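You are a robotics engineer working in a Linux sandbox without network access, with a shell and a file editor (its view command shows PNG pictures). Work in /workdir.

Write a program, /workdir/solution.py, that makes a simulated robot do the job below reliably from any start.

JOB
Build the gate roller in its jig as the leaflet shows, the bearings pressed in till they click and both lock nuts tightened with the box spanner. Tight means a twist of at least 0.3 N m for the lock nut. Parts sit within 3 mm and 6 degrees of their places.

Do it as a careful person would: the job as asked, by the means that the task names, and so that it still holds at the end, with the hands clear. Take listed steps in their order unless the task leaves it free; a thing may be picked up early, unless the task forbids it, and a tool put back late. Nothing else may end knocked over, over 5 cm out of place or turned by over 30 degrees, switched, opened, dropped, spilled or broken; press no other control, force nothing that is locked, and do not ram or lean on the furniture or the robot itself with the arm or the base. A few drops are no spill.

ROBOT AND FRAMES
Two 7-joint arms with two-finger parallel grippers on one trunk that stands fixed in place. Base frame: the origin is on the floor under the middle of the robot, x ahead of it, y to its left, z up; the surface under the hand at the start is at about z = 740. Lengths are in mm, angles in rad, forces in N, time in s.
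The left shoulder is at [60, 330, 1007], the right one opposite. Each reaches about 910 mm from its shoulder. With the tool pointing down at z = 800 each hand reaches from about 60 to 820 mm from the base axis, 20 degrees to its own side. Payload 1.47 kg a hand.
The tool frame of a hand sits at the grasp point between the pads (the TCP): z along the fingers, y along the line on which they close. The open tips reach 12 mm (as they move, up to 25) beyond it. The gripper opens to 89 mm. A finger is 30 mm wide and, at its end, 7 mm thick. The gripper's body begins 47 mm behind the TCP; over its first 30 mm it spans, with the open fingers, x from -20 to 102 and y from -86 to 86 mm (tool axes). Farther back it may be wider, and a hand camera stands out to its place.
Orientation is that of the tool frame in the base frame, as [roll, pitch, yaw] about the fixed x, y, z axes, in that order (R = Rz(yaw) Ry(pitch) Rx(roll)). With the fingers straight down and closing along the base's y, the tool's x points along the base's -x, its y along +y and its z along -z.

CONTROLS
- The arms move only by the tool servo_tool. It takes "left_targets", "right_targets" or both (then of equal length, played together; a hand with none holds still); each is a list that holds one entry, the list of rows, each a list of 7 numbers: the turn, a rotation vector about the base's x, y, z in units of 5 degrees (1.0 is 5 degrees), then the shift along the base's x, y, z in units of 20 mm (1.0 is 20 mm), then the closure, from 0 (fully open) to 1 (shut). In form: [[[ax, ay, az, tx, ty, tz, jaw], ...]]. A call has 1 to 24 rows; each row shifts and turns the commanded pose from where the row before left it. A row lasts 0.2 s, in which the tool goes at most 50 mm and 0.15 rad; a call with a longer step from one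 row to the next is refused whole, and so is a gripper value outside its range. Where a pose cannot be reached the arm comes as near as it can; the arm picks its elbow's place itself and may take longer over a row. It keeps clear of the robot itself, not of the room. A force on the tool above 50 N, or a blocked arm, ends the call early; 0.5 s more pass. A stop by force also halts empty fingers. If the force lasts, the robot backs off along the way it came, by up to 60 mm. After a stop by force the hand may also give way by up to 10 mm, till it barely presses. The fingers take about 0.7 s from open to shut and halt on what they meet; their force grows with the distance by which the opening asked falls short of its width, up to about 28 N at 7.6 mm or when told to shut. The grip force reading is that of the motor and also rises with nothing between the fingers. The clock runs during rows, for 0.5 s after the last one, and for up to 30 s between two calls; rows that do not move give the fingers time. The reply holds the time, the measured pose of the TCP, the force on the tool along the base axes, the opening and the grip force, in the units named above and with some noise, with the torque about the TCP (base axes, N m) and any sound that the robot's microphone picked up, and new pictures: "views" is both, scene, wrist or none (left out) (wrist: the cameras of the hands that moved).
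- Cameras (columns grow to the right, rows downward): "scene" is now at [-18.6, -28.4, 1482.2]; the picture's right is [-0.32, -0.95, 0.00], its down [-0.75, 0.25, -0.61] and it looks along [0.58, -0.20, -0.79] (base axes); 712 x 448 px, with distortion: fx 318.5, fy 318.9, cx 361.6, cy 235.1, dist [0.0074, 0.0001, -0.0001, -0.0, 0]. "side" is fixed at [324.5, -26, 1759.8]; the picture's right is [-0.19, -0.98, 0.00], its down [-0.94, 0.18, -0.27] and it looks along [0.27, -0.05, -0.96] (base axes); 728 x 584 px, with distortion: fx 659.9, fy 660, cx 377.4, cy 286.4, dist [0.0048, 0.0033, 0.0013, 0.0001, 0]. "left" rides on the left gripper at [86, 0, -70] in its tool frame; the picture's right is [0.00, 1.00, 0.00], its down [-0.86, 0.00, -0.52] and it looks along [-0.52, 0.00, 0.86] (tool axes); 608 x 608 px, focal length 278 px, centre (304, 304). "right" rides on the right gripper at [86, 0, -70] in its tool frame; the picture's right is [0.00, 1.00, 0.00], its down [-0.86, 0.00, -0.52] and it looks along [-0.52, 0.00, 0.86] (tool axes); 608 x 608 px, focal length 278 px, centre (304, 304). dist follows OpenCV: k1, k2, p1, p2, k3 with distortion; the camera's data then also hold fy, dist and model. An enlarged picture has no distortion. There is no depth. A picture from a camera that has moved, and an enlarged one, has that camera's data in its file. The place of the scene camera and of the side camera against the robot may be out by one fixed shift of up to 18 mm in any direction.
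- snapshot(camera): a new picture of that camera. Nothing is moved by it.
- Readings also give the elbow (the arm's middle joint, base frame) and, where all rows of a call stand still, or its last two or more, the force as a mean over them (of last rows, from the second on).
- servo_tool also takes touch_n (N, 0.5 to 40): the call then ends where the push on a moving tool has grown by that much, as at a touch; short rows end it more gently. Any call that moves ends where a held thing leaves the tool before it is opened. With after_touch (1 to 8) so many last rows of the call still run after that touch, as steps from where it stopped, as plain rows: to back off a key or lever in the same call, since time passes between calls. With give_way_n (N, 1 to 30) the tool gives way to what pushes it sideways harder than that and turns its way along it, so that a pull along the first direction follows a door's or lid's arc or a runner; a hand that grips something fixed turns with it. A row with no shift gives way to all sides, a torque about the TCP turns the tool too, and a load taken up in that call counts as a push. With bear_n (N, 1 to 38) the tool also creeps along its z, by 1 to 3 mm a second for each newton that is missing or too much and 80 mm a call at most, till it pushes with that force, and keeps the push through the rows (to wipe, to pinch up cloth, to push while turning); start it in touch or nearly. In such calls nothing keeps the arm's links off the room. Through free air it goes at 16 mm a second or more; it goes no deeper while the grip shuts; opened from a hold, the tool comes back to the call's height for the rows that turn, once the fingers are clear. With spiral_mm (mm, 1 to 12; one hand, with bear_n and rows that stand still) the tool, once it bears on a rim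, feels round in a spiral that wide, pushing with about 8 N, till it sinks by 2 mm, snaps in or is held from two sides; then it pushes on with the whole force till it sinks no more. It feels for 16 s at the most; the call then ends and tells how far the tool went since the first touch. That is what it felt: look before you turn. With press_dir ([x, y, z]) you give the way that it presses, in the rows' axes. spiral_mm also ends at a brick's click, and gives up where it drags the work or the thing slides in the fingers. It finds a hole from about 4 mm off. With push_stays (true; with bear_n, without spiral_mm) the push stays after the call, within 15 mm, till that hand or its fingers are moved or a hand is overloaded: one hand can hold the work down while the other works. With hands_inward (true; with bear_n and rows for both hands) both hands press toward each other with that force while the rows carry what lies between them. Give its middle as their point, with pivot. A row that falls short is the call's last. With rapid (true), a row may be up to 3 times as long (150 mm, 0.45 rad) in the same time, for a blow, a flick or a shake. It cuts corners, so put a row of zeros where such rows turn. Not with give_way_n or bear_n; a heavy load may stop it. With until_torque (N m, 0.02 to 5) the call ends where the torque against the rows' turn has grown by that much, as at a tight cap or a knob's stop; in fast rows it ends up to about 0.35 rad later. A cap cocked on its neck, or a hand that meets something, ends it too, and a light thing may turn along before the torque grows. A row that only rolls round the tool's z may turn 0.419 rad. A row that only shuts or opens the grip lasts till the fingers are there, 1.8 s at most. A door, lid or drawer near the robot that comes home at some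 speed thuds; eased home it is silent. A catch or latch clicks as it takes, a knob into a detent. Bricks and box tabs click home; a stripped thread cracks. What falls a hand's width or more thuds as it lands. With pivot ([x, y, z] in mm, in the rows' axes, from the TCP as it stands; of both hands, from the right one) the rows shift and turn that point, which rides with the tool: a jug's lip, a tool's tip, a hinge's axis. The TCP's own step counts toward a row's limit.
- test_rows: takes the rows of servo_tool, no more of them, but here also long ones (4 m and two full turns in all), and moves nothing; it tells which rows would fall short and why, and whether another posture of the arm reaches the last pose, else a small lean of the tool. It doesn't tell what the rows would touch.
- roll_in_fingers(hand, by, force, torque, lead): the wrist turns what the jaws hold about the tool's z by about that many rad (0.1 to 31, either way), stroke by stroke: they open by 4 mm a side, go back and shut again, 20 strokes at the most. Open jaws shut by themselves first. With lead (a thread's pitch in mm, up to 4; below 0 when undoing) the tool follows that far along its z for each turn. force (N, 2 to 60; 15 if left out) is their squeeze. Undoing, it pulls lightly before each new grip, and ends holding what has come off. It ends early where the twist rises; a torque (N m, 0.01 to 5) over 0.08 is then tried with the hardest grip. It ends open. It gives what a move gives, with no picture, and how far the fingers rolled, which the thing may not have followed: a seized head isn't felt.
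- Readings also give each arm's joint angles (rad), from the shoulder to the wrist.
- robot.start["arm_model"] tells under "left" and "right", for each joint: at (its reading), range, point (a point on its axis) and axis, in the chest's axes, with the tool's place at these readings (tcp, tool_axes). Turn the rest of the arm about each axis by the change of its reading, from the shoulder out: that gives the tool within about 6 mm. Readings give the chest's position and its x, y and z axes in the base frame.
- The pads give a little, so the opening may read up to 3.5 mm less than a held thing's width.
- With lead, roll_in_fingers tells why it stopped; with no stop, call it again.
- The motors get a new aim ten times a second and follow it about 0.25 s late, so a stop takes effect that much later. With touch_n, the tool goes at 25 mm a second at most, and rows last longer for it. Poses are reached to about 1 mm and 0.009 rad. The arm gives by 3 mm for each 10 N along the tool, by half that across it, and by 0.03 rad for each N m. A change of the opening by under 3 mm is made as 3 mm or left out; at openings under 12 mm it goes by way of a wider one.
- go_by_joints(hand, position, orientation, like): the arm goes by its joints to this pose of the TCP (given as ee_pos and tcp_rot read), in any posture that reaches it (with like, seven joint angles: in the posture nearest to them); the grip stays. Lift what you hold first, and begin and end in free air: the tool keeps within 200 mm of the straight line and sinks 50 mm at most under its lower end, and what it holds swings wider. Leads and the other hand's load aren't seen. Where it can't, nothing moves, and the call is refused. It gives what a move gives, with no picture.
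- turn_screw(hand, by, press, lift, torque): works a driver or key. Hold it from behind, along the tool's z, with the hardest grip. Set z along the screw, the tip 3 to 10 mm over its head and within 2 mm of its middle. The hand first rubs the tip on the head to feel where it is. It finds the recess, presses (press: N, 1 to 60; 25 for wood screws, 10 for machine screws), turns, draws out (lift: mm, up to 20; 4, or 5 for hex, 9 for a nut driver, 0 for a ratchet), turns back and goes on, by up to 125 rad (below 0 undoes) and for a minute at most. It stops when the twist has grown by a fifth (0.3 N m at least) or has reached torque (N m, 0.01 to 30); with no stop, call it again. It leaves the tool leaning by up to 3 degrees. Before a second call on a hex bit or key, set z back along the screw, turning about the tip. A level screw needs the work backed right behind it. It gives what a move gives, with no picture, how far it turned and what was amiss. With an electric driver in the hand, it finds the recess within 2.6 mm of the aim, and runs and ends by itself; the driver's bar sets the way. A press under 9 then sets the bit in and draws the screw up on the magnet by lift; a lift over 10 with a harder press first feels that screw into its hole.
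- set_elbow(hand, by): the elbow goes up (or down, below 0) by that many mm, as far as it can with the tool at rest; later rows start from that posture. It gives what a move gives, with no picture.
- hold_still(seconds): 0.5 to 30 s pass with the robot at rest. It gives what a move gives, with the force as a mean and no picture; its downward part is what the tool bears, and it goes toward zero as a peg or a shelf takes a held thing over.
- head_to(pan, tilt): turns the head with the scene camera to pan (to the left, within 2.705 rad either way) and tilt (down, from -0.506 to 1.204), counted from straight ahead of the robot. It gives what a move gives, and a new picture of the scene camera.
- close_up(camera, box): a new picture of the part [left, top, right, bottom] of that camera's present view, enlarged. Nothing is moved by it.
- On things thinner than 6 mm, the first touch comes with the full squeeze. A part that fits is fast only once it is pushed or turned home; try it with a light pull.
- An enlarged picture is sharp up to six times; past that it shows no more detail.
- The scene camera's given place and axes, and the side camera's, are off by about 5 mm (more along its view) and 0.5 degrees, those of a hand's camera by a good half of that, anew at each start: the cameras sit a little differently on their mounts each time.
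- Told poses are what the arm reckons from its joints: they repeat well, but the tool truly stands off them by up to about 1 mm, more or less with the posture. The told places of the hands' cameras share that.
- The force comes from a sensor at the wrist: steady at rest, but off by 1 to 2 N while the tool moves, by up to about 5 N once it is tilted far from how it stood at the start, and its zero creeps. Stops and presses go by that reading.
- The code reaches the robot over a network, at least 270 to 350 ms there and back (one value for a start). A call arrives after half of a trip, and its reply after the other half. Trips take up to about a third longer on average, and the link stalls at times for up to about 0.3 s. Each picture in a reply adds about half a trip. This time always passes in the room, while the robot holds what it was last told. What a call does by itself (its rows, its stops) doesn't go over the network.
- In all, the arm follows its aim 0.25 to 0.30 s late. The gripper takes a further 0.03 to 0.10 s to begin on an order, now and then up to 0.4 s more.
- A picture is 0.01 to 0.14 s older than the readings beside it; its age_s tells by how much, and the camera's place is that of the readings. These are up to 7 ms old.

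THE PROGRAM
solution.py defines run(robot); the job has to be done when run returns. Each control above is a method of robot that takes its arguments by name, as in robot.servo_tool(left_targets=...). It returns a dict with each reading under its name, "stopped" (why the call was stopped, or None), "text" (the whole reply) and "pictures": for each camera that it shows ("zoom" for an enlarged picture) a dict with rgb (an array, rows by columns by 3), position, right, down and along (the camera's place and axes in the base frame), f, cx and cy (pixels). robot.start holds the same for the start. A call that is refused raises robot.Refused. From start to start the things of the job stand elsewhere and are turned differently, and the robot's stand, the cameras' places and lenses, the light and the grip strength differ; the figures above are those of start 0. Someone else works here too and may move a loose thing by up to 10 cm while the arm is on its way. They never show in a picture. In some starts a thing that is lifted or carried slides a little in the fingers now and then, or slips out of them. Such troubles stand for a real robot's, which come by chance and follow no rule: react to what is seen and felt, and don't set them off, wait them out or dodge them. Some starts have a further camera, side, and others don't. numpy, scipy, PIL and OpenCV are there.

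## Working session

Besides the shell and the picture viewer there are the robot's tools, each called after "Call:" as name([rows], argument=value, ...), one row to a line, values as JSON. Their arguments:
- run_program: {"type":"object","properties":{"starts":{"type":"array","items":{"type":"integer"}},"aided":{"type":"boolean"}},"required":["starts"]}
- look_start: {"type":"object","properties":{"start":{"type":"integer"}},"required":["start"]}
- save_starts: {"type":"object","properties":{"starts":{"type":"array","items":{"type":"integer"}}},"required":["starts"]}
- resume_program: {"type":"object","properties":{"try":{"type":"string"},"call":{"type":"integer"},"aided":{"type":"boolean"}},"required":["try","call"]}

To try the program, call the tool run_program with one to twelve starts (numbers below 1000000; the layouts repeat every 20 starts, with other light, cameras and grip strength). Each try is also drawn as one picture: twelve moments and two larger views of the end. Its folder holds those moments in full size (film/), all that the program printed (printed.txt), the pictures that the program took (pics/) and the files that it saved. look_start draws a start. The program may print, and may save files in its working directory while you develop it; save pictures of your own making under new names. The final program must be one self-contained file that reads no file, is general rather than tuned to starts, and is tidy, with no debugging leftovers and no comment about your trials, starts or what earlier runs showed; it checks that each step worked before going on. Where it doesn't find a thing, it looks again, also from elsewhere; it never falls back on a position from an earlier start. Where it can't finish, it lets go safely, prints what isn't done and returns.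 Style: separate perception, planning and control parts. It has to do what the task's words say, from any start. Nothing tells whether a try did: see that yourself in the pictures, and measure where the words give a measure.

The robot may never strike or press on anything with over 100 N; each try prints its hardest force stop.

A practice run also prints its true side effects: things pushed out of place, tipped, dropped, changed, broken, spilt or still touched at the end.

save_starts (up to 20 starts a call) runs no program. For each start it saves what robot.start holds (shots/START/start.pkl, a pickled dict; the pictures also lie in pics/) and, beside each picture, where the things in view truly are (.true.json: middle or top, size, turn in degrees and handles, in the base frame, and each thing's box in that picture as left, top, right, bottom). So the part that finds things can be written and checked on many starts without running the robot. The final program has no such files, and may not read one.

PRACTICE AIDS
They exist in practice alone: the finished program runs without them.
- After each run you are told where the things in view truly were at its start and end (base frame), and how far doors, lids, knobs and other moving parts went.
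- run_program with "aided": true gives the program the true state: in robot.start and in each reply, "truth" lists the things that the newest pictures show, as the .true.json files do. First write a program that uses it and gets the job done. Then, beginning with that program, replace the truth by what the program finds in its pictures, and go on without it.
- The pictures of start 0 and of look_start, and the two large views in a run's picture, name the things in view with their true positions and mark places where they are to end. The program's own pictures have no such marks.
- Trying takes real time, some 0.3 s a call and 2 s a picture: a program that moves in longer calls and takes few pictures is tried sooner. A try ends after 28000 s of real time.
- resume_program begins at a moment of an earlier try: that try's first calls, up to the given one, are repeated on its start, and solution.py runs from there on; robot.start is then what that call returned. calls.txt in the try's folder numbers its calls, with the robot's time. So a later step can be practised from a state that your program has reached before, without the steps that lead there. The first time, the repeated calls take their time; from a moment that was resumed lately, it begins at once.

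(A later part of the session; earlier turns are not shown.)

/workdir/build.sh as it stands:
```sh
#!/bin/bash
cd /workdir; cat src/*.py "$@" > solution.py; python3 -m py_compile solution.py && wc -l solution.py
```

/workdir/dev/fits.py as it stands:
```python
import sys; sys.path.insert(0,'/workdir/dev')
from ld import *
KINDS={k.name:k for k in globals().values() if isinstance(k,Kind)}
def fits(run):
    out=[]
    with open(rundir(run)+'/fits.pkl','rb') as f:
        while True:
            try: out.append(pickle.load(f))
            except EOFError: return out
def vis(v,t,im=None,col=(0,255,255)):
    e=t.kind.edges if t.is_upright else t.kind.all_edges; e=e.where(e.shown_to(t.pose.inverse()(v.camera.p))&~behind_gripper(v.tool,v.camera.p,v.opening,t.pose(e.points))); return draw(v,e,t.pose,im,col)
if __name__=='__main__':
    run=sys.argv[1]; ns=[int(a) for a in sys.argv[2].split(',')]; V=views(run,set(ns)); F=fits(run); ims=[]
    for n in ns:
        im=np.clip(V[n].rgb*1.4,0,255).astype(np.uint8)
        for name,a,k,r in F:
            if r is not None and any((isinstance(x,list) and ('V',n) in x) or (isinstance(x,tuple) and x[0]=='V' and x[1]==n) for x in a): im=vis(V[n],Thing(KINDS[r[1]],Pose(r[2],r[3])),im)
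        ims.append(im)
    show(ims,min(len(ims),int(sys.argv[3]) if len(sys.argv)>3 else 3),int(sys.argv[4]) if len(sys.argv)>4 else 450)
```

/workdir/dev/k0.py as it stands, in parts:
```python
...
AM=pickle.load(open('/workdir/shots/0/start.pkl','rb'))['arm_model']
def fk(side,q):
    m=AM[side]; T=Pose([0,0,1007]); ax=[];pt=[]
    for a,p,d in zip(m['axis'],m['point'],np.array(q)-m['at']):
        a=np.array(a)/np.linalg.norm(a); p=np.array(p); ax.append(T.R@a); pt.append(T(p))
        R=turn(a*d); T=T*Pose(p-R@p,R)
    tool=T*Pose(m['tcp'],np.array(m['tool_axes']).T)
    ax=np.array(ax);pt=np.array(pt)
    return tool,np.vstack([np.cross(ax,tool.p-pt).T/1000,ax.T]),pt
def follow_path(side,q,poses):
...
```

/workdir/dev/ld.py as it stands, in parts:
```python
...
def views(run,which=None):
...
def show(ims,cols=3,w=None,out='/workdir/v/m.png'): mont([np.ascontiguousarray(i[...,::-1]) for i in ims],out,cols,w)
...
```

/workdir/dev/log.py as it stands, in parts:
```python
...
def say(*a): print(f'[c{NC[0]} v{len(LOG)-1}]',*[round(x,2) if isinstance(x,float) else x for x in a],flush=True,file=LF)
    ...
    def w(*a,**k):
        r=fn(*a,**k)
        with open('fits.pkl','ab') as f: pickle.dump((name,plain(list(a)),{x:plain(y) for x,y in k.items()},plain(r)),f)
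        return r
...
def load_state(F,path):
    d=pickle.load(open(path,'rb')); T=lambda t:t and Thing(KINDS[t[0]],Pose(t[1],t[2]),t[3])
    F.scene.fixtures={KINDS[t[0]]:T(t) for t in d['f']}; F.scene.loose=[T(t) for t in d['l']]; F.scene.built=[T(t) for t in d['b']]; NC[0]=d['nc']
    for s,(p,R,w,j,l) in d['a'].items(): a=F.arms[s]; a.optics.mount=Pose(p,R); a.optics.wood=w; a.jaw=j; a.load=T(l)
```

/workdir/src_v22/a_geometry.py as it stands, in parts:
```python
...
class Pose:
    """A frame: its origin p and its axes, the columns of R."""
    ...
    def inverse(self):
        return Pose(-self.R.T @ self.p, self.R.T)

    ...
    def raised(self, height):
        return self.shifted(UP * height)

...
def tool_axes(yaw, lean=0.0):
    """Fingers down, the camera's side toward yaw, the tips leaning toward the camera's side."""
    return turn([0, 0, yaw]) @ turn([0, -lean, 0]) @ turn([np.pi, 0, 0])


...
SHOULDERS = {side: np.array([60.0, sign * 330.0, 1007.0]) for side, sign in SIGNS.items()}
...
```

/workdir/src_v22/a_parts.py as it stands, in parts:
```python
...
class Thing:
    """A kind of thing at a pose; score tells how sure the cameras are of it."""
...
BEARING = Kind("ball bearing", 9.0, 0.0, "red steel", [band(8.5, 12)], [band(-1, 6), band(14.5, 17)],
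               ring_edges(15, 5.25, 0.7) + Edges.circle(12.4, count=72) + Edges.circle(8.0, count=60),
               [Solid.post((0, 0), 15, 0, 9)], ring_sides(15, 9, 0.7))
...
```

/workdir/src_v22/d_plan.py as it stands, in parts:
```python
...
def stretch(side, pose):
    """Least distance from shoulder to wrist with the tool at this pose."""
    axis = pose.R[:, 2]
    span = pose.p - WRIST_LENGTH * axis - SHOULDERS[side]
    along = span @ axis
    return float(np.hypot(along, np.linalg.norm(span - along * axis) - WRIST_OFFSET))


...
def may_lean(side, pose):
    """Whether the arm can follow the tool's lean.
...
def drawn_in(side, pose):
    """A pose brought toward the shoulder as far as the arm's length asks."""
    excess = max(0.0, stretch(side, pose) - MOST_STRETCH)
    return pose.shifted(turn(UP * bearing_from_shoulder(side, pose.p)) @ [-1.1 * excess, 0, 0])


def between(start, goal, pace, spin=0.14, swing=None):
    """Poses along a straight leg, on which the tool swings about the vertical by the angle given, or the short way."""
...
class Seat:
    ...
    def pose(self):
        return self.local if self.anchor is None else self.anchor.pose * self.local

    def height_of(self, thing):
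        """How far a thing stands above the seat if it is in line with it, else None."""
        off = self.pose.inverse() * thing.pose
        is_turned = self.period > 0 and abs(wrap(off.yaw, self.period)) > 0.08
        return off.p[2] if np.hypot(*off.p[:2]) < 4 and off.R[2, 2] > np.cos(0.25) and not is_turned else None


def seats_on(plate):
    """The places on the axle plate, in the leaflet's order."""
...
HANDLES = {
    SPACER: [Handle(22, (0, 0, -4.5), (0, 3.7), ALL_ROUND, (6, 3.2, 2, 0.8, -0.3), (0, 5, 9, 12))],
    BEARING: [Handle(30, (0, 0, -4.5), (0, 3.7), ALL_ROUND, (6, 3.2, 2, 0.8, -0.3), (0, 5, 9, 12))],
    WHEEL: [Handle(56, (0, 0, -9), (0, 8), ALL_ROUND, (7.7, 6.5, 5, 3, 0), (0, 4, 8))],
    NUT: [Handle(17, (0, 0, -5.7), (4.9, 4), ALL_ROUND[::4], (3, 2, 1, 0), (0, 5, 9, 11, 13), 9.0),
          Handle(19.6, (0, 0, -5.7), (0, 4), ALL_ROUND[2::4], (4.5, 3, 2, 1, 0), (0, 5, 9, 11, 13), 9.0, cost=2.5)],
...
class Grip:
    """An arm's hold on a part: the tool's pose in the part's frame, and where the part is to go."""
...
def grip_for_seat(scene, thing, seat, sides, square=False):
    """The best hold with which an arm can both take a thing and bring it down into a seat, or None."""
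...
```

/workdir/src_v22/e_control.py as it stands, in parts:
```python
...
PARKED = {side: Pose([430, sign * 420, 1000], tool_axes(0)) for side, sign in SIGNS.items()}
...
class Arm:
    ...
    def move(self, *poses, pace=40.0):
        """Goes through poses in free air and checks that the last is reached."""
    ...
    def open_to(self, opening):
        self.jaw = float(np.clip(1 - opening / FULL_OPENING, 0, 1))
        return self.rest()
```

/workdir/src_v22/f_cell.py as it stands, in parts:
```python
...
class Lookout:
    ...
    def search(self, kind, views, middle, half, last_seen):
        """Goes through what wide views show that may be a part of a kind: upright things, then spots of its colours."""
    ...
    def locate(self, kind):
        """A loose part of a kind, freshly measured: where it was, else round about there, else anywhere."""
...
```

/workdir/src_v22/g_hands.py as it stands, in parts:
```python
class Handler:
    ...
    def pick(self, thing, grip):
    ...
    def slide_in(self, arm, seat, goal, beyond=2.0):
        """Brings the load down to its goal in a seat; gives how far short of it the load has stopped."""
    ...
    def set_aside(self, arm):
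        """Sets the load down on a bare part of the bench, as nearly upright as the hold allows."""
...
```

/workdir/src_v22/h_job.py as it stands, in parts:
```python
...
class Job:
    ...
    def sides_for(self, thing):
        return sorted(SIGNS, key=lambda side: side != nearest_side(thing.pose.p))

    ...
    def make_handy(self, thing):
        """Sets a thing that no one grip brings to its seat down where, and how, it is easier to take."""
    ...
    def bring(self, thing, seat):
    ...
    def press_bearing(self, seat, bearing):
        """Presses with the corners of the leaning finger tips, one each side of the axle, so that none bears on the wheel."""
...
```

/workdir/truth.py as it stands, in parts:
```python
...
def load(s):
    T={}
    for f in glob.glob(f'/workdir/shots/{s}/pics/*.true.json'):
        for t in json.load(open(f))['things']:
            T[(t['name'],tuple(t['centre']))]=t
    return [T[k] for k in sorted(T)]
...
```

View /workdir/v/m.png

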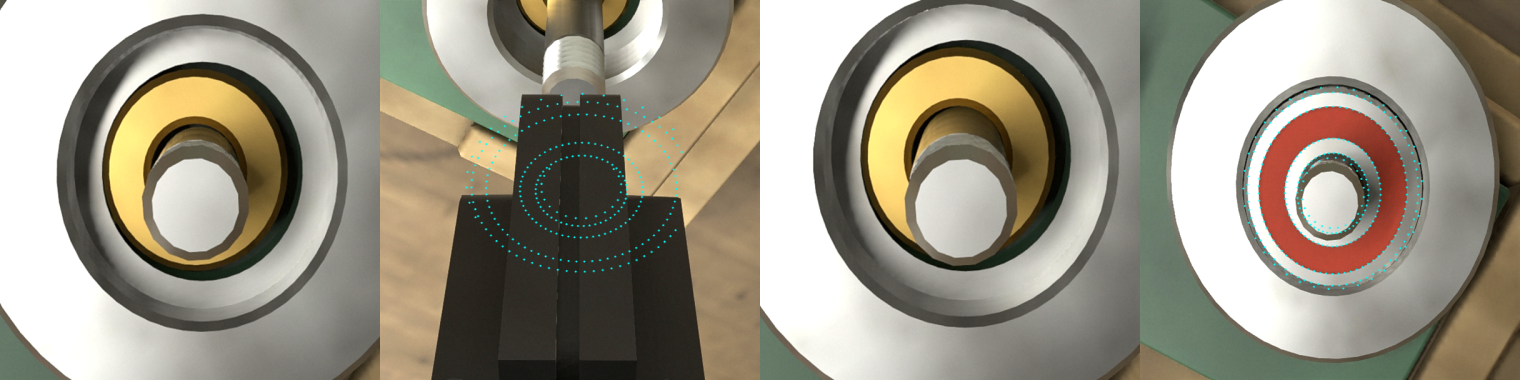

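```bash
cd /workdir && cat > dev/r5.py <<'E'

def run(robot):
    J=Job(robot); load_state(J.cell,'/workdir/runs/022_start214/state_12.pkl')
    arm=J.cell.arms['right']; arm.jaw=1.0
    J.scene.loose=[t for t in J.scene.loose if not (t.kind is BEARING and t.pose.p[0]<500)]
    seats=seats_on(J.scene.built[0])[4:6]
    for i,seat in enumerate(seats):
        if i:
            t=J.lookout.locate(BEARING); g=grip_for_seat(J.scene,t,seat,J.sides_for(t)); arm=J.handler.pick(t,g); J.handler.slide_in(arm,seat,g.goal); arm.load=arm.grip=None
        arm.move(arm.pose.raised(DROP[i]),pace=3.0)
        arm.open_to(38); arm.move(arm.pose.raised(50),pace=10.0)
        J.scene.loose.insert(0,Thing(BEARING,seat.pose))
        t=J.lookout.locate(BEARING); say('height',DROP[i],seat.height_of(t))
        try: J.press_bearing(seat,t)
        except Trouble as e: say(e)
        J.cell.sounds.clear(); J.scene.loose.remove(t); J.scene.built.append(t)
DROP=(27,24)
E
./build.sh dev/log.py dev/r5.py
```

```text
2216 solution.py
```

Call:
resume_program(try="022_start214", call=173, aided=true)

```text
start 214: the program crashed; ended at 481 s after 27 calls; force stops 1, the hardest at 50 N; side effects: none; picture: runs/024_start214/film.png
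truly, at the start (base frame, mm): axle plate middle [728.0, 52.0, 769.0], turned -84.0 degrees; stem block middle [383.0, 170.0, 754.0], turned 12.0 degrees; cover plate middle [709.0, 237.0, 766.0], turned -88.0 degrees; grooved wheel middle [643.0, -255.0, 749.0], turned 98.0 degrees; brass spacer middle [799.0, -18.0, 744.0], turned 15.0 degrees; grooved wheel middle [572.0, -356.0, 749.0], turned -46.0 degrees; brass spacer middle [573.0, -225.0, 744.0], turned -111.0 degrees; brass spacer middle [423.0, -94.0, 744.0], turned 44.0 degrees; ball bearing middle [433.0, -18.0, 744.0], turned -152.0 degrees; lock nut middle [707.0, -215.0, 756.0], turned -88.0 degrees; ball bearing middle [733.0, -57.0, 744.0], turned 84.0 degrees; lock nut middle [720.0, -250.0, 764.0], turned -90.0 degrees; box spanner middle [550.0, 390.0, 808.0], turned 0.0 degrees
truly, at the end (base frame, mm): axle plate middle [581.0, 1.0, 787.0], turned -90.0 degrees; stem block middle [383.0, 170.0, 754.0], turned 12.0 degrees; cover plate middle [709.0, 237.0, 766.0], turned -88.0 degrees; grooved wheel middle [595.0, 46.0, 780.0], turned 128.0 degrees; brass spacer middle [722.0, 4.0, 744.0], turned 67.0 degrees; brass spacer middle [595.0, 46.0, 775.0], turned 6.0 degrees; grooved wheel middle [595.0, -45.0, 780.0], turned 60.0 degrees; brass spacer middle [595.0, -44.0, 775.0], turned -95.0 degrees; brass spacer middle [423.0, -94.0, 744.0], turned 44.0 degrees; ball bearing middle [595.0, 46.0, 784.0], turned -162.0 degrees; lock nut middle [707.0, -215.0, 756.0], turned -88.0 degrees; ball bearing middle [743.0, -88.0, 744.0], turned 81.0 degrees; lock nut middle [720.0, -250.0, 764.0], turned -90.0 degrees; roller leaflet middle [929.0, 0.0, 873.0], turned -90.0 degrees; box spanner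 middle [550.0, 390.0, 808.0], turned 0.0 degrees
Traceback (most recent call last):
  File "solution.py", line 2208, in run
    t=J.lookout.locate(BEARING); g=grip_for_seat(J.scene,t,seat,J.sides_for(t)); arm=J.handler.pick(t,g); J.handler.slide_in(arm,seat,g.goal); arm.load=arm.grip=None
                                                                                     ~~~~~~~~~~~~~~^^^^^
  File "solution.py", line 1743, in pick
    arm = self.grasp(thing, grip)
  File "solution.py", line 1736, in grasp
    raise Trouble(f"the fingers missed the {name}")
<run_path>.Trouble: the fingers missed the ball bearing
```

```bash
cd /workdir && grep "height\|press\|heard\|click" runs/024_start214/log.txt | cut -c1-200
```

```text
[c163 v0] height 27 0.92
[c166 v0] press touch [-0.22 -0.59  1.28] 13.5
[c172 v0]   > servo_tool {} None {'heard': 'snap'} <[599.3  42.1 817.6] y-28.2 t21.3> [-2.5  1.7 20.3] [-0.03  0.09 -0.03] 13.5
[c172 v0] pressed True [-2.5  1.7 20.3] [ -4.43   2.48 -18.  ] [-0.32 -0.29  0.28]
```

```bash
cd /workdir && cut -c1-330 runs/024_start214/log.txt | tail -12; tail -12 runs/024_start214/joints.txt | cut -c1-140; tail -10 runs/024_start214/calls.txt
```

```text
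[c163 v0] inspect <ball bearing [594.74  45.47 788.78] y-90.0 t0.0 s1.00> <ball bearing [594.72  45.   789.7 ] y-0.0 t0.0 s0.80>
[c163 v0] height 27 0.92
[c166 v0]   > servo_tool {'touch_n': 4} stopped in row 22 (left hand): the force on the tool changed by as much as was asked  <[599.4  41.8 818.6] y-28.2 t20.3> [-0.2  0.5 -0.3] [-0.09 -0.06 -0.01] 13.5
[c166 v0] press touch [-0.22 -0.59  1.28] 13.5
[c172 v0]   > servo_tool {} None {'heard': 'snap'} <[599.3  42.1 817.6] y-28.2 t21.3> [-2.5  1.7 20.3] [-0.03  0.09 -0.03] 13.5
[c172 v0] pressed True [-2.5  1.7 20.3] [ -4.43   2.48 -18.  ] [-0.32 -0.29  0.28]
[c177 v1] inspect <ball bearing [733.6 -57.6 749. ] y0.0 t0.0 s0.75> <ball bearing [733.82 -57.56 749.02] y-0.0 t0.0 s0.93>
[c180 v2] hover 0.87 [ 0.18 -0.08 -0.  ]
[c182 v2] down [ 0.09 -0.65  0.51]
[c183 v2]   > servo_tool {} stopped in row 1 (right hand): the force on the tool passed its limit at 50 N (the readings are from after the stop) {'stops so far': '1, the hardest at 50 N'} <[733.2 -58.9 772.8] y15.2 t2.7> [-0.7 -0.4  0.2] [ 0.07 -0.08  0.  ] 0.0
[c183 v2] shut 0.0 [-0.7 -0.4  0.2]
[c184 v2]   > servo_tool {} None {'stops so far': '1, the hardest at 50 N'} <[733.1 -58.8 772.6] y15.2 t2.8> [-0.5 -0.2  0.4] [ 0.01 -0.06 -0.01] 42.3
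171 l servo [ 0.67  0.48 -0.17  2.    0.23  0.31 -0.17] <[599.6  42.  818.2] y-28.2 t21.0> [ 209.   224.9 1241.8]
172 l servo [ 0.67  0.48 -0.17  2.    0.23  0.29 -0.17] <[599.3  42.1 817.6] y-28.2 t21.3> [ 209.   224.9 1241.8]
173 l servo [ 0.67  0.48 -0.18  1.99  0.22  0.33 -0.16] <[599.7  41.9 818.6] y-28.2 t20.3> [ 208.9  223.8 1242. ]
174 l servo [ 0.69  0.41 -0.2   1.97  0.18  0.42 -0.13] <[599.7  42.5 854.5] y-28.1 t19.9> [ 194.   234.1 1255.1]
175 l servo [ 0.39 -0.39 -0.55  2.27 -0.21  1.21 -0.05] <[ 430.2  420.5 1000.9] y-0.0 t0.2> [   7.1  382.  1295. ]
176 r servo [ 0.33  0.75  0.09  1.32 -0.07  1.07  0.04] <[663.3 -84.8 842.9] y21.8 t0.3> [ 283.9 -249.  1186.1]
178 r servo [ 0.33  0.75  0.09  1.32 -0.07  1.07  0.04] <[663.  -85.  842.9] y22.3 t0.2> [ 284. -250. 1186.]
179 r servo [ 0.36  1.14  0.06  0.77 -0.06  1.19  0.15] <[732.2 -58.5 798.6] y14.7 t2.8> [ 327.8 -225.1 1080.8]
181 r servo [ 0.36  1.15  0.06  0.75 -0.06  1.2   0.14] <[732.9 -57.6 799.8] y15.2 t2.8> [ 329.1 -225.  1079. ]
182 r servo [ 0.36  1.18  0.06  0.77 -0.06  1.14  0.14] <[732.9 -58.6 769.8] y15.2 t2.8> [ 331.  -224.1 1069. ]
183 r servo [ 0.36  1.19  0.06  0.76 -0.06  1.15  0.14] <[733.2 -58.9 772.8] y15.2 t2.7> [ 331.  -224.1 1069. ]
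184 r servo [ 0.36  1.18  0.06  0.77 -0.06  1.15  0.14] <[733.1 -58.8 772.6] y15.2 t2.8> [ 331.  -224.1 1069.9]
191 453.2 s servo_tool
192 457.6 s servo_tool
193 457.9 s close_up
194 469.5 s servo_tool
195 471.9 s servo_tool
196 472.2 s close_up
197 473.9 s servo_tool
198 477.9 s servo_tool
199 479.7 s servo_tool
200 481.2 s servo_tool
```

```bash
cd /workdir && cat > dev/s1.py <<'E'
import re,glob,collections,sys
T=collections.defaultdict(lambda:[0,0])
for f in sorted(sum((glob.glob(f'/workdir/runs/{p}*/log.txt') for p in sys.argv[1:]),[])):
    cur=None; kind=None
    for l in open(f):
        m=re.search(r'inspect <.*> <([a-z ]+) \[',l)
        if m: kind=m[1]
        m=re.search(r'<grip (\w+) w(\S+) <\[(.*?)\].*lean (\S+)',l)
        if m: cur=(kind,round(float(m[3].split()[2])),float(m[4])!=0); down=None
        if '] down' in l: down=l.split('down')[1].strip()
        if '] shut' in l and cur: T[cur][0]+=1
        if 'SETBACK' in l and cur and re.search('left the tool|slipped|missed|does not sit in',l): T[cur][1]+=1; print(f[14:26],cur,down,l[:60].strip()); cur=None
for k in sorted(T): print(k,T[k])
E
python3 dev/s1.py 018 022
```

```text
018_start200 ('cover plate', 12, False) [ 0.4  -0.36  0.24] [c394 v95] SETBACK the left arm was stopped: stopped in row
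018_start200 ('lock nut', 16, False) [ 0.45  0.33 -0.68] [c740 v156] SETBACK the left arm was stopped: stopped in row
018_start201 ('lock nut', 17, False) [-0.43 -0.1  -0.23] [c472 v103] SETBACK the left arm was stopped: stopped in row
022_start210 ('grooved wheel', 5, False) [-0.24  0.05 -0.37] [c151 v41] SETBACK the right arm was stopped: stopped in row
022_start212 ('lock nut', 16, True) [0.25 0.3  0.2 ] [c338 v79] SETBACK the right arm was stopped: stopped in row
022_start214 ('ball bearing', 20, True) [ 0.47 -0.3   0.14] [c208 v53] SETBACK the ball bearing does not sit in the fing
022_start220 ('ball bearing', 19, False) [0.15 0.22 0.39] [c206 v60] SETBACK the right arm was stopped: stopped in row
022_start220 ('lock nut', 15, True) [-0.72  0.29  0.12] [c432 v103] SETBACK the right arm was stopped: stopped in ro
022_start220 ('lock nut', -32, True) [-0.23 -0.17  0.27] [c459 v113] SETBACK the lock nut has slipped
('axle plate', 30, True) [1, 0]
('axle plate', 31, False) [8, 0]
('axle plate', 31, True) [5, 0]
('axle plate', 33, True) [2, 0]
('ball bearing', 19, False) [20, 1]
('ball bearing', 19, True) [3, 0]
('ball bearing', 20, True) [3, 1]
('ball bearing', 22, True) [1, 0]
('ball bearing', 23, True) [1, 0]
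('brass spacer', 17, False) [38, 0]
('brass spacer', 17, True) [2, 0]
('brass spacer', 18, False) [1, 0]
('brass spacer', 18, True) [2, 0]
('brass spacer', 20, True) [2, 0]
('brass spacer', 21, True) [2, 0]
('brass spacer', 22, True) [5, 0]
('cover plate', 12, False) [6, 1]
('cover plate', 12, True) [2, 0]
('cover plate', 14, True) [1, 0]
('cover plate', 15, True) [3, 0]
('cover plate', 17, True) [2, 0]
('grooved wheel', 5, False) [16, 1]
('grooved wheel', 5, True) [1, 0]
('grooved wheel', 6, False) [3, 0]
('grooved wheel', 6, True) [2, 0]
('grooved wheel', 7, True) [2, 0]
('grooved wheel', 8, True) [3, 0]
('grooved wheel', 11, True) [1, 0]
('grooved wheel', 12, True) [1, 0]
('lock nut', -33, True) [1, 0]
('lock nut', -32, True) [1, 1]
('lock nut', 5, True) [1, 0]
('lock nut', 15, True) [2, 1]
('lock nut', 16, False) [36, 1]
('lock nut', 16, True) [10, 1]
('lock nut', 17, False) [12, 1]
('lock nut', 17, True) [2, 0]
('lock nut', 18, True) [1, 0]
('lock nut', 20, True) [1, 0]
('lock nut', 21, True) [1, 0]
('stem block', 12, True) [1, 0]
('stem block', 16, True) [1, 0]
('stem block', 17, False) [9, 0]
('stem block', 17, True) [2, 0]
```

```bash
cd /workdir && cat > dev/r5.py <<'E'

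def run(robot):
    J=Job(robot); load_state(J.cell,'/workdir/runs/022_start214/state_12.pkl')
    H,L,S=J.handler,J.lookout,J.scene
    arm=J.cell.arms['right']; arm.jaw=1.0
    S.loose=[t for t in S.loose if not (t.kind is BEARING and t.pose.p[0]<500)]
    seat=seats_on(S.built[0])[4]
    arm.load=Thing(BEARING,arm.pose.inverse()*Pose([594.8,45.2,794.5])); arm.grip=Grip('right',HANDLES[BEARING][0],arm.load.pose.inverse(),0,0)
    arm.move(arm.pose.raised(50),pace=3.0); H.set_aside(arm)
    def truth(): say([t for t in robot.snapshot(camera='scene')['truth'] if 'bearing' in t['name']])
    truth()
    t=L.locate(BEARING); t.pose=t.pose*BEARING.turned_over
    for i in range(3):
        J.make_handy(t); z=S.loose[0].pose.R[:,2]; t=L.locate(BEARING)
        if t.pose.R[:,2]@z<0: t.pose=t.pose*BEARING.turned_over
        say('now',t,t.pose.R[:,2]); truth()
        if t.is_upright: break
    J.bring(t,seat)
    t=L.locate(BEARING); say('height',seat.height_of(t))
    try: J.press_bearing(seat,t)
    except Trouble as e: say(e)
E
./build.sh dev/log.py dev/r5.py
```

```text
2220 solution.py
```

Call:
resume_program(try="022_start214", call=173, aided=true)

```text
start 214: the program ran to its end; ended at 638 s after 97 calls; force stops 0; side effects: none; picture: runs/025_start214/film.png
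truly, at the start (base frame, mm): axle plate middle [728.0, 52.0, 769.0], turned -84.0 degrees; stem block middle [383.0, 170.0, 754.0], turned 12.0 degrees; cover plate middle [709.0, 237.0, 766.0], turned -88.0 degrees; grooved wheel middle [643.0, -255.0, 749.0], turned 98.0 degrees; brass spacer middle [799.0, -18.0, 744.0], turned 15.0 degrees; grooved wheel middle [572.0, -356.0, 749.0], turned -46.0 degrees; brass spacer middle [573.0, -225.0, 744.0], turned -111.0 degrees; brass spacer middle [423.0, -94.0, 744.0], turned 44.0 degrees; ball bearing middle [433.0, -18.0, 744.0], turned -152.0 degrees; lock nut middle [707.0, -215.0, 756.0], turned -88.0 degrees; ball bearing middle [733.0, -57.0, 744.0], turned 84.0 degrees; lock nut middle [720.0, -250.0, 764.0], turned -90.0 degrees; box spanner middle [550.0, 390.0, 808.0], turned 0.0 degrees
truly, at the end (base frame, mm): axle plate middle [581.0, 1.0, 787.0], turned -90.0 degrees; stem block middle [383.0, 170.0, 754.0], turned 12.0 degrees; cover plate middle [709.0, 237.0, 766.0], turned -88.0 degrees; grooved wheel middle [595.0, 46.0, 780.0], turned 128.0 degrees; brass spacer middle [595.0, 46.0, 775.0], turned 6.0 degrees; grooved wheel middle [595.0, -45.0, 780.0], turned 60.0 degrees; brass spacer middle [595.0, -44.0, 775.0], turned -95.0 degrees; brass spacer middle [423.0, -94.0, 744.0], turned 44.0 degrees; ball bearing middle [594.0, 45.0, 784.0], turned -76.0 degrees; lock nut middle [707.0, -215.0, 756.0], turned -88.0 degrees; ball bearing middle [733.0, -57.0, 744.0], turned 84.0 degrees; lock nut middle [720.0, -250.0, 764.0], turned -90.0 degrees; roller leaflet middle [929.0, 0.0, 873.0], turned -90.0 degrees; box spanner middle [550.0, 390.0, 808.0], turned 0.0 degrees
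```

```bash
cd /workdir && grep "height\|press\|heard\|click\|now\|name" runs/025_start214/log.txt | cut -c1-420
```

```text
[c163 v-1] [{'name': 'ball bearing', 'centre': [400.0, 51.0, 744.0], 'size': [30.0, 30.0, 9.0], 'yaw': -148.0, 'tilt': 0, 'foot_top_z': [740.0, 749.0]}, {'name': 'ball bearing', 'centre': [733.0, -57.0, 744.0], 'size': [30.0, 30.0, 9.0], 'yaw': 84.0, 'tilt': 0, 'foot_top_z': [740.0, 749.0]}]
[c187 v4] now <ball bearing [453.9    3.56 754.18] y156.5 t89.8 s0.72> [0.99 0.11 0.  ]
[c187 v4] [{'name': 'ball bearing', 'centre': [449.0, 3.0, 755.0], 'size': [30.0, 30.0, 9.0], 'yaw': -84.0, 'tilt': 90, 'foot_top_z': [739.0, 771.0]}, {'name': 'ball bearing', 'centre': [733.0, -57.0, 744.0], 'size': [30.0, 30.0, 9.0], 'yaw': 84.0, 'tilt': 0, 'foot_top_z': [740.0, 749.0]}]
[c207 v8] now <ball bearing [448.73   0.5  748.8 ] y-170.0 t0.4 s0.76> [-0.  0.  1.]
[c207 v8] [{'name': 'ball bearing', 'centre': [448.0, 0.0, 744.0], 'size': [30.0, 30.0, 9.0], 'yaw': -79.0, 'tilt': 180, 'foot_top_z': [740.0, 749.0]}, {'name': 'ball bearing', 'centre': [733.0, -57.0, 744.0], 'size': [30.0, 30.0, 9.0], 'yaw': 84.0, 'tilt': 0, 'foot_top_z': [740.0, 749.0]}]
[c228 v12] height 0.66
[c232 v12] press touch [0.75 0.58 0.18] 13.2
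[c249 v12] pressed False [-2.6  2.8 42.7] [-11.28   7.   -36.  ] [-0.25  1.08  0.38]
[c251 v12] the bearing did not click
```

```bash
cd /workdir; python3 - <<'E'
import sys; sys.path.insert(0,'dev')
from fits import *
V=views('runs/025_start214',{0,6,2,3,4,7})
show([np.clip(V[n].rgb*1.1,0,255).astype(np.uint8) for n in (0,6,7,2,3,4)],3,450)
E
```

```text
(no output)
```

View /workdir/v/m.png

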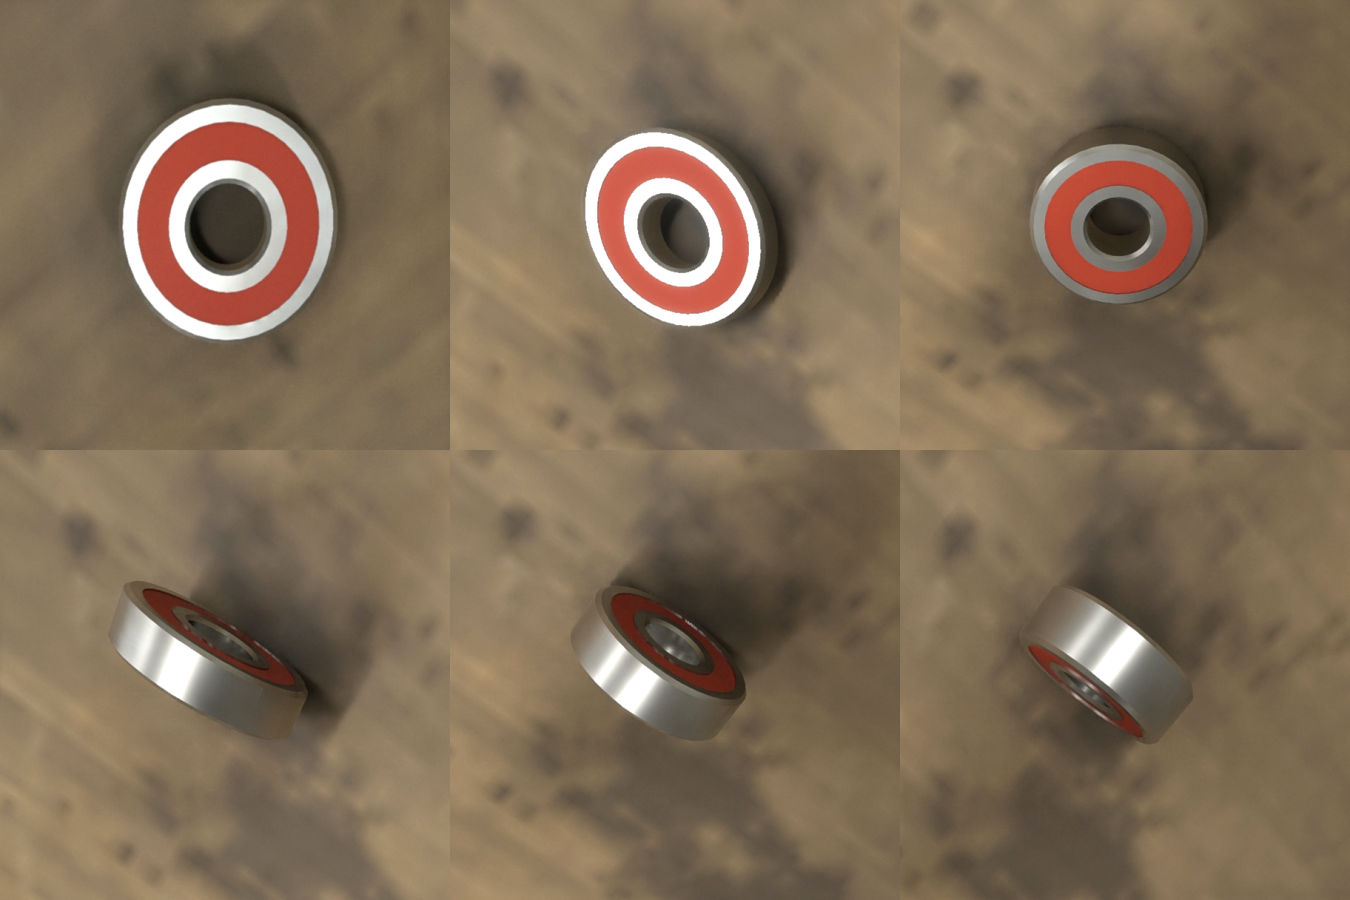

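```bash
cd /workdir && cat truth.py; python3 - <<'E'
from truth import load
for s in range(20):
    T=load(s)
    T=T if isinstance(T,list) else list(T.values())
    print(s,[tuple(int(x) for x in t['centre']) for t in T if 'nut' in t['name']], [tuple(int(x) for x in t['centre']) for t in T if 'bearing' in t['name']], {t['name'][:5]:t['tilt'] for t in T if t.get('tilt') and 'leaf' not in t['name']})
E
```

```text
import json,glob
def load(s):
    T={}
    for f in glob.glob(f'/workdir/shots/{s}/pics/*.true.json'):
        for t in json.load(open(f))['things']:
            T[(t['name'],tuple(t['centre']))]=t
    return [T[k] for k in sorted(T)]
if __name__=='__main__':
    for s in range(20):
        T=load(s)
        print('==',s,len(T))
        print('; '.join(f"{t['name'].split()[0][:3]}{t['name'].split()[1][:2]} {t['centre'][0]:.0f},{t['centre'][1]:.0f},{t['centre'][2]:.0f}"+(f" y{t['yaw']:.0f}" if t['name'] in('axle plate','stem block','cover plate','box spanner') else '')+(f" T{t['tilt']}" if t['tilt'] else '') for t in T))
0 [(764, -215, 760), (770, -250, 764)] [(487, -314, 744), (536, -194, 744)] {'axle ': 12, 'lock ': 31}
1 [(720, -150, 764), (732, -117, 756)] [(425, -81, 744), (536, -257, 744)] {'axle ': 8}
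2 [(720, -50, 764), (728, -84, 756)] [(365, 142, 744), (632, -194, 744)] {}
3 [(770, -200, 764), (774, -234, 760)] [(458, -333, 744), (582, -485, 744)] {'axle ': 9, 'lock ': 27}
4 [(718, -217, 756), (720, -250, 764)] [(619, -301, 744), (763, -133, 744)] {'axle ': 22}
5 [(707, -134, 756), (720, -100, 764)] [(586, -68, 744), (839, -224, 744)] {'axle ': 10}
6 [(720, -150, 764), (720, -100, 764)] [(650, -54, 744), (797, 38, 744)] {'axle ': 8}
7 [(720, -300, 764), (720, -250, 764)] [(563, -479, 744), (775, -425, 744)] {'axle ': 11}
8 [(770, -250, 764), (770, -200, 764)] [(450, -81, 744), (773, -86, 744)] {'axle ': 9}
9 [(720, -250, 764), (720, -200, 764)] [(401, -243, 744), (695, -325, 744)] {'axle ': 9}
10 [(720, -100, 764), (729, -66, 756)] [(633, -68, 744), (874, -88, 744)] {'axle ': 2}
11 [(762, -216, 756), (770, -250, 764)] [(622, -328, 744), (702, -319, 744)] {'axle ': 13}
12 [(770, -200, 764), (772, -165, 760)] [(611, -363, 744), (775, -39, 744)] {'axle ': 9, 'lock ': 33}
13 [(769, -286, 760), (770, -250, 764)] [(380, -140, 744), (710, -188, 744)] {'axle ': 9, 'lock ': 35}
14 [(707, -215, 756), (720, -250, 764)] [(433, -18, 744), (733, -57, 744)] {'axle ': 2}
15 [(720, -100, 764), (720, -50, 764)] [(580, -24, 744), (656, -128, 744)] {'axle ': 9}
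16 [(720, -150, 764), (721, -185, 760)] [(512, -216, 744), (680, -401, 744)] {'axle ': 3, 'lock ': 33}
17 [(720, -150, 764), (720, -100, 764)] [(452, -126, 744), (456, -188, 744)] {'axle ': 9}
18 [(720, -100, 764), (722, -135, 760)] [(496, -168, 744), (634, -75, 744)] {'axle ': 9, 'lock ': 30}
19 [(719, -151, 764), (720, -100, 764)] [(457, -88, 744), (797, -223, 744)] {'axle ': 9}
```

```bash
cd /workdir; cat dev/k0.py; cat dev/k2.py | head -50
```

```text
import pickle,numpy as np
exec(open('/workdir/dev/ld.py').read())
AM=pickle.load(open('/workdir/shots/0/start.pkl','rb'))['arm_model']
def fk(side,q):
    m=AM[side]; T=Pose([0,0,1007]); ax=[];pt=[]
    for a,p,d in zip(m['axis'],m['point'],np.array(q)-m['at']):
        a=np.array(a)/np.linalg.norm(a); p=np.array(p); ax.append(T.R@a); pt.append(T(p))
        R=turn(a*d); T=T*Pose(p-R@p,R)
    tool=T*Pose(m['tcp'],np.array(m['tool_axes']).T)
    ax=np.array(ax);pt=np.array(pt)
    return tool,np.vstack([np.cross(ax,tool.p-pt).T/1000,ax.T]),pt
def follow_path(side,q,poses):
    q=np.array(q,float); out=[]
    for P in poses:
        for _ in range(6):
            t,J,pt=fk(side,q); e=np.r_[(P.p-t.p)/1000,turn_between(t.R,P.R)]
            if np.abs(e).max()<1e-4: break
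            q+=J.T@np.linalg.solve(J@J.T+1e-5*np.eye(6),e)
        out.append(q.copy())
    return np.array(out)
if __name__=='__main__':
    import re
    np.set_printoptions(precision=2,suppress=True,linewidth=200)
    last={}
    for l in open('/workdir/runs/020_start205/joints.txt').readlines()[:52]:
        side={'l':'left','r':'right'}[l.split()[1]]; q=np.array(re.search(r'\[(.*?)\]',l).group(1).split(),float)
        if side in last and np.abs(q-last[side]).max()>.3:
            a,b=fk(side,last[side])[0],fk(side,q)[0]
            sw=bearing_from_shoulder(side,b.p)+wrist_turn(side,b)-bearing_from_shoulder(side,a.p)-wrist_turn(side,a)
            print(l.split()[0],q,follow_path(side,last[side],between(a,b,20,.1,sw))[-1]-q)
        last[side]=q
from k0 import *
side='left'; lo,hi=np.array(AM[side]['range']).T
q0=follow_path(side,[0,-.3,0,2.2,0,1.2,0],between(fk(side,[0,-.3,0,2.2,0,1.2,0])[0],PARKED[side],20))[-1]
rng=np.random.default_rng(0); sc=Scene()
def rnd(l0,l1,w=3):
    while True:
        p=np.array([rng.uniform(330,860),rng.uniform(-250,560),rng.uniform(760,830)])
        P=Pose(p,tool_axes(bearing_from_shoulder(side,p)+rng.uniform(-w,w),rng.uniform(l0,l1)))
        if reaches(side,P,P.raised(30)): return P
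bad=0;N=150
for i in range(N):
    seq=[rnd(0,0,.1).raised(90),rnd(-.6,.7),rnd(*((.9,1.25) if i%2 else (-.4,.7))),rnd(0,0,.1).raised(90)]
    q=q0; here=PARKED[side]
    for k,P in enumerate(seq):
        w=q[6]+wrap(wrist_turn(side,here)-q[6])
        way=route(sc,side,here,w,P.raised(30),40)+[P,P.raised(30)]; ps=[here]
        for g in way: ps+=between(ps[-1],drawn_in(side,g),20,.07)
        Q=follow_path(side,q,ps); q=Q[-1]; prev=here; here=ps[-1]
        d=lambda P:f"r{flat_distance(P.p,SHOULDERS[side]):.0f} b{bearing_from_shoulder(side,P.p):.1f} w{wrist_turn(side,P):.1f} l{np.arcsin(P.R[2,0]):.2f}"
        if (Q<lo).any() or (Q>hi).any() or (k==3 and abs(q[2])>1):
            bad+=1; print(i,k,np.nonzero(((Q<lo)|(Q>hi)).any(0))[0]+1,d(prev),'->',d(P),q,'minj6',Q[:,5].min().round(2)); break
print(bad,N)
```

```bash
cd /workdir/dev && cat > k3.py <<'E'
from k0 import *
np.set_printoptions(precision=2,suppress=True,linewidth=200)
side='right'; print(np.array(AM[side]['range']).T)
q0=follow_path(side,[0,-.3,0,2.2,0,1.2,0],between(fk(side,[0,-.3,0,2.2,0,1.2,0])[0],PARKED[side],20))[-1]
print(max(np.linalg.norm(fk(side,[0,0,0,a,0,0,0])[2][5]-SHOULDERS[side]) for a in np.arange(0,1,.01)))
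b=0.23
for r in (820,850,878,900):
  for lean in (0.5,0.6,0.7,0.8,0.9,1.0,1.1):
    A=tool_axes(b,lean); P=Pose(SHOULDERS[side]*[1,1,0]+[r*np.cos(b),r*np.sin(b),745]-A@[-8,0,22],A)
    Q=follow_path(side,q0,between(PARKED[side],drawn_in(side,P.raised(40)),10)+between(drawn_in(side,P.raised(40)),P,5))
    t,J,pt=fk(side,Q[-1])
    print(r,lean,round(stretch(side,P)),round(stretch(side,P.raised(30))),may_lean(side,P),Q[-1],np.linalg.norm(t.p-P.p).round(1),pt[3,2].round(),pt[5,2].round())
E
python3 k3.py
```

```text
[[-3.05 -2.02 -3.05 -0.05 -3.05 -1.66 -3.05]
 [ 3.05  2.06  3.05  3.16  3.05  3.11  3.05]]
648.939368302023
820 0.5 634 632 True [ 0.22  1.25  0.03  0.83 -0.04  0.56  0.02] 0.0 1049.0 948.0
820 0.6 617 614 False [ 0.22  1.18  0.02  1.03 -0.04  0.33  0.02] 0.0 1071.0 929.0
820 0.7 603 599 False [ 0.22  1.15  0.01  1.16 -0.03  0.14  0.02] 0.0 1079.0 907.0
820 0.8 593 587 False [ 0.23  1.15  0.    1.24 -0.01 -0.05  0.01] 0.0 1080.0 884.0
820 0.9 586 579 False [ 0.23  1.16  0.    1.29  0.01 -0.21 -0.01] 0.0 1075.0 859.0
820 1.0 583 575 False [ 0.22  1.2   0.03  1.31  0.04 -0.37 -0.05] 0.0 1064.0 833.0
820 1.1 585 575 False [ 0.2   1.26  0.07  1.3   0.05 -0.51 -0.11] 0.0 1048.0 807.0
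850 0.5 664 662 True [ 0.23  1.76  0.   -0.11 -0.    0.99 -0.  ] 36.0 901.0 952.0
850 0.6 647 644 True [ 0.22  1.43  0.02  0.56 -0.03  0.55  0.01] 0.0 997.0 929.0
850 0.7 633 629 False [ 0.22  1.31  0.02  0.85 -0.03  0.28  0.02] 0.0 1032.0 907.0
850 0.8 622 617 False [ 0.23  1.28  0.01  0.98 -0.02  0.08  0.01] 0.0 1041.0 884.0
850 0.9 615 609 False [ 0.23  1.28  0.    1.05  0.   -0.09 -0.  ] 0.0 1040.0 859.0
850 1.0 612 604 False [ 0.23  1.31  0.01  1.08  0.02 -0.25 -0.03] 0.0 1031.0 833.0
850 1.1 613 604 False [ 0.22  1.36  0.04  1.07  0.04 -0.39 -0.08] 0.0 1016.0 807.0
878 0.5 692 690 True [ 0.23  2.39 -0.   -1.28  0.    1.53  0.  ] 257.4 757.0 979.0
878 0.6 675 672 True [ 0.23  1.29  0.    0.82 -0.    0.44  0.  ] 39.8 1038.0 930.0
878 0.7 660 656 False [ 0.23  1.4  -0.    0.67  0.    0.37 -0.  ] 17.2 1004.0 909.0
878 0.8 649 644 False [ 0.23  1.59  0.01  0.38 -0.01  0.37  0.  ] 0.7 948.0 884.0
878 0.9 642 636 False [ 0.23  1.47  0.    0.69 -0.01  0.08  0.  ] 0.1 984.0 859.0
878 1.0 639 632 False [ 0.23  1.48 -0.    0.75  0.01 -0.09 -0.01] 0.1 982.0 833.0
878 1.1 640 631 False [ 0.23  1.53  0.02  0.74  0.04 -0.23 -0.05] 0.1 967.0 806.0
900 0.5 714 712 True [ -7.99  21.48  -2.54 -39.41 -19.11  23.18 -16.61] 883.1 772.0 749.0
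900 0.6 696 694 True [ 0.07  4.08 -0.   -4.36 -0.16  2.81  0.2 ] 1158.7 876.0 1184.0
900 0.7 682 678 False [ -0.05   5.06   4.57 -15.69   1.19  -2.01   2.32] 1125.7 1100.0 973.0
900 0.8 671 666 False [ 0.23  1.28  0.    0.95 -0.    0.11  0.  ] 46.4 1041.0 892.0
900 0.9 664 658 False [ 0.23  1.61  0.    0.42 -0.    0.22  0.  ] 14.9 943.0 863.0
900 1.0 660 653 False [ 0.23  1.87  0.   -0.   -0.    0.27 -0.  ] 24.3 869.0 841.0
900 1.1 661 652 False [ 0.23  1.78  0.    0.26 -0.01  0.01  0.  ] 13.4 895.0 811.0
```

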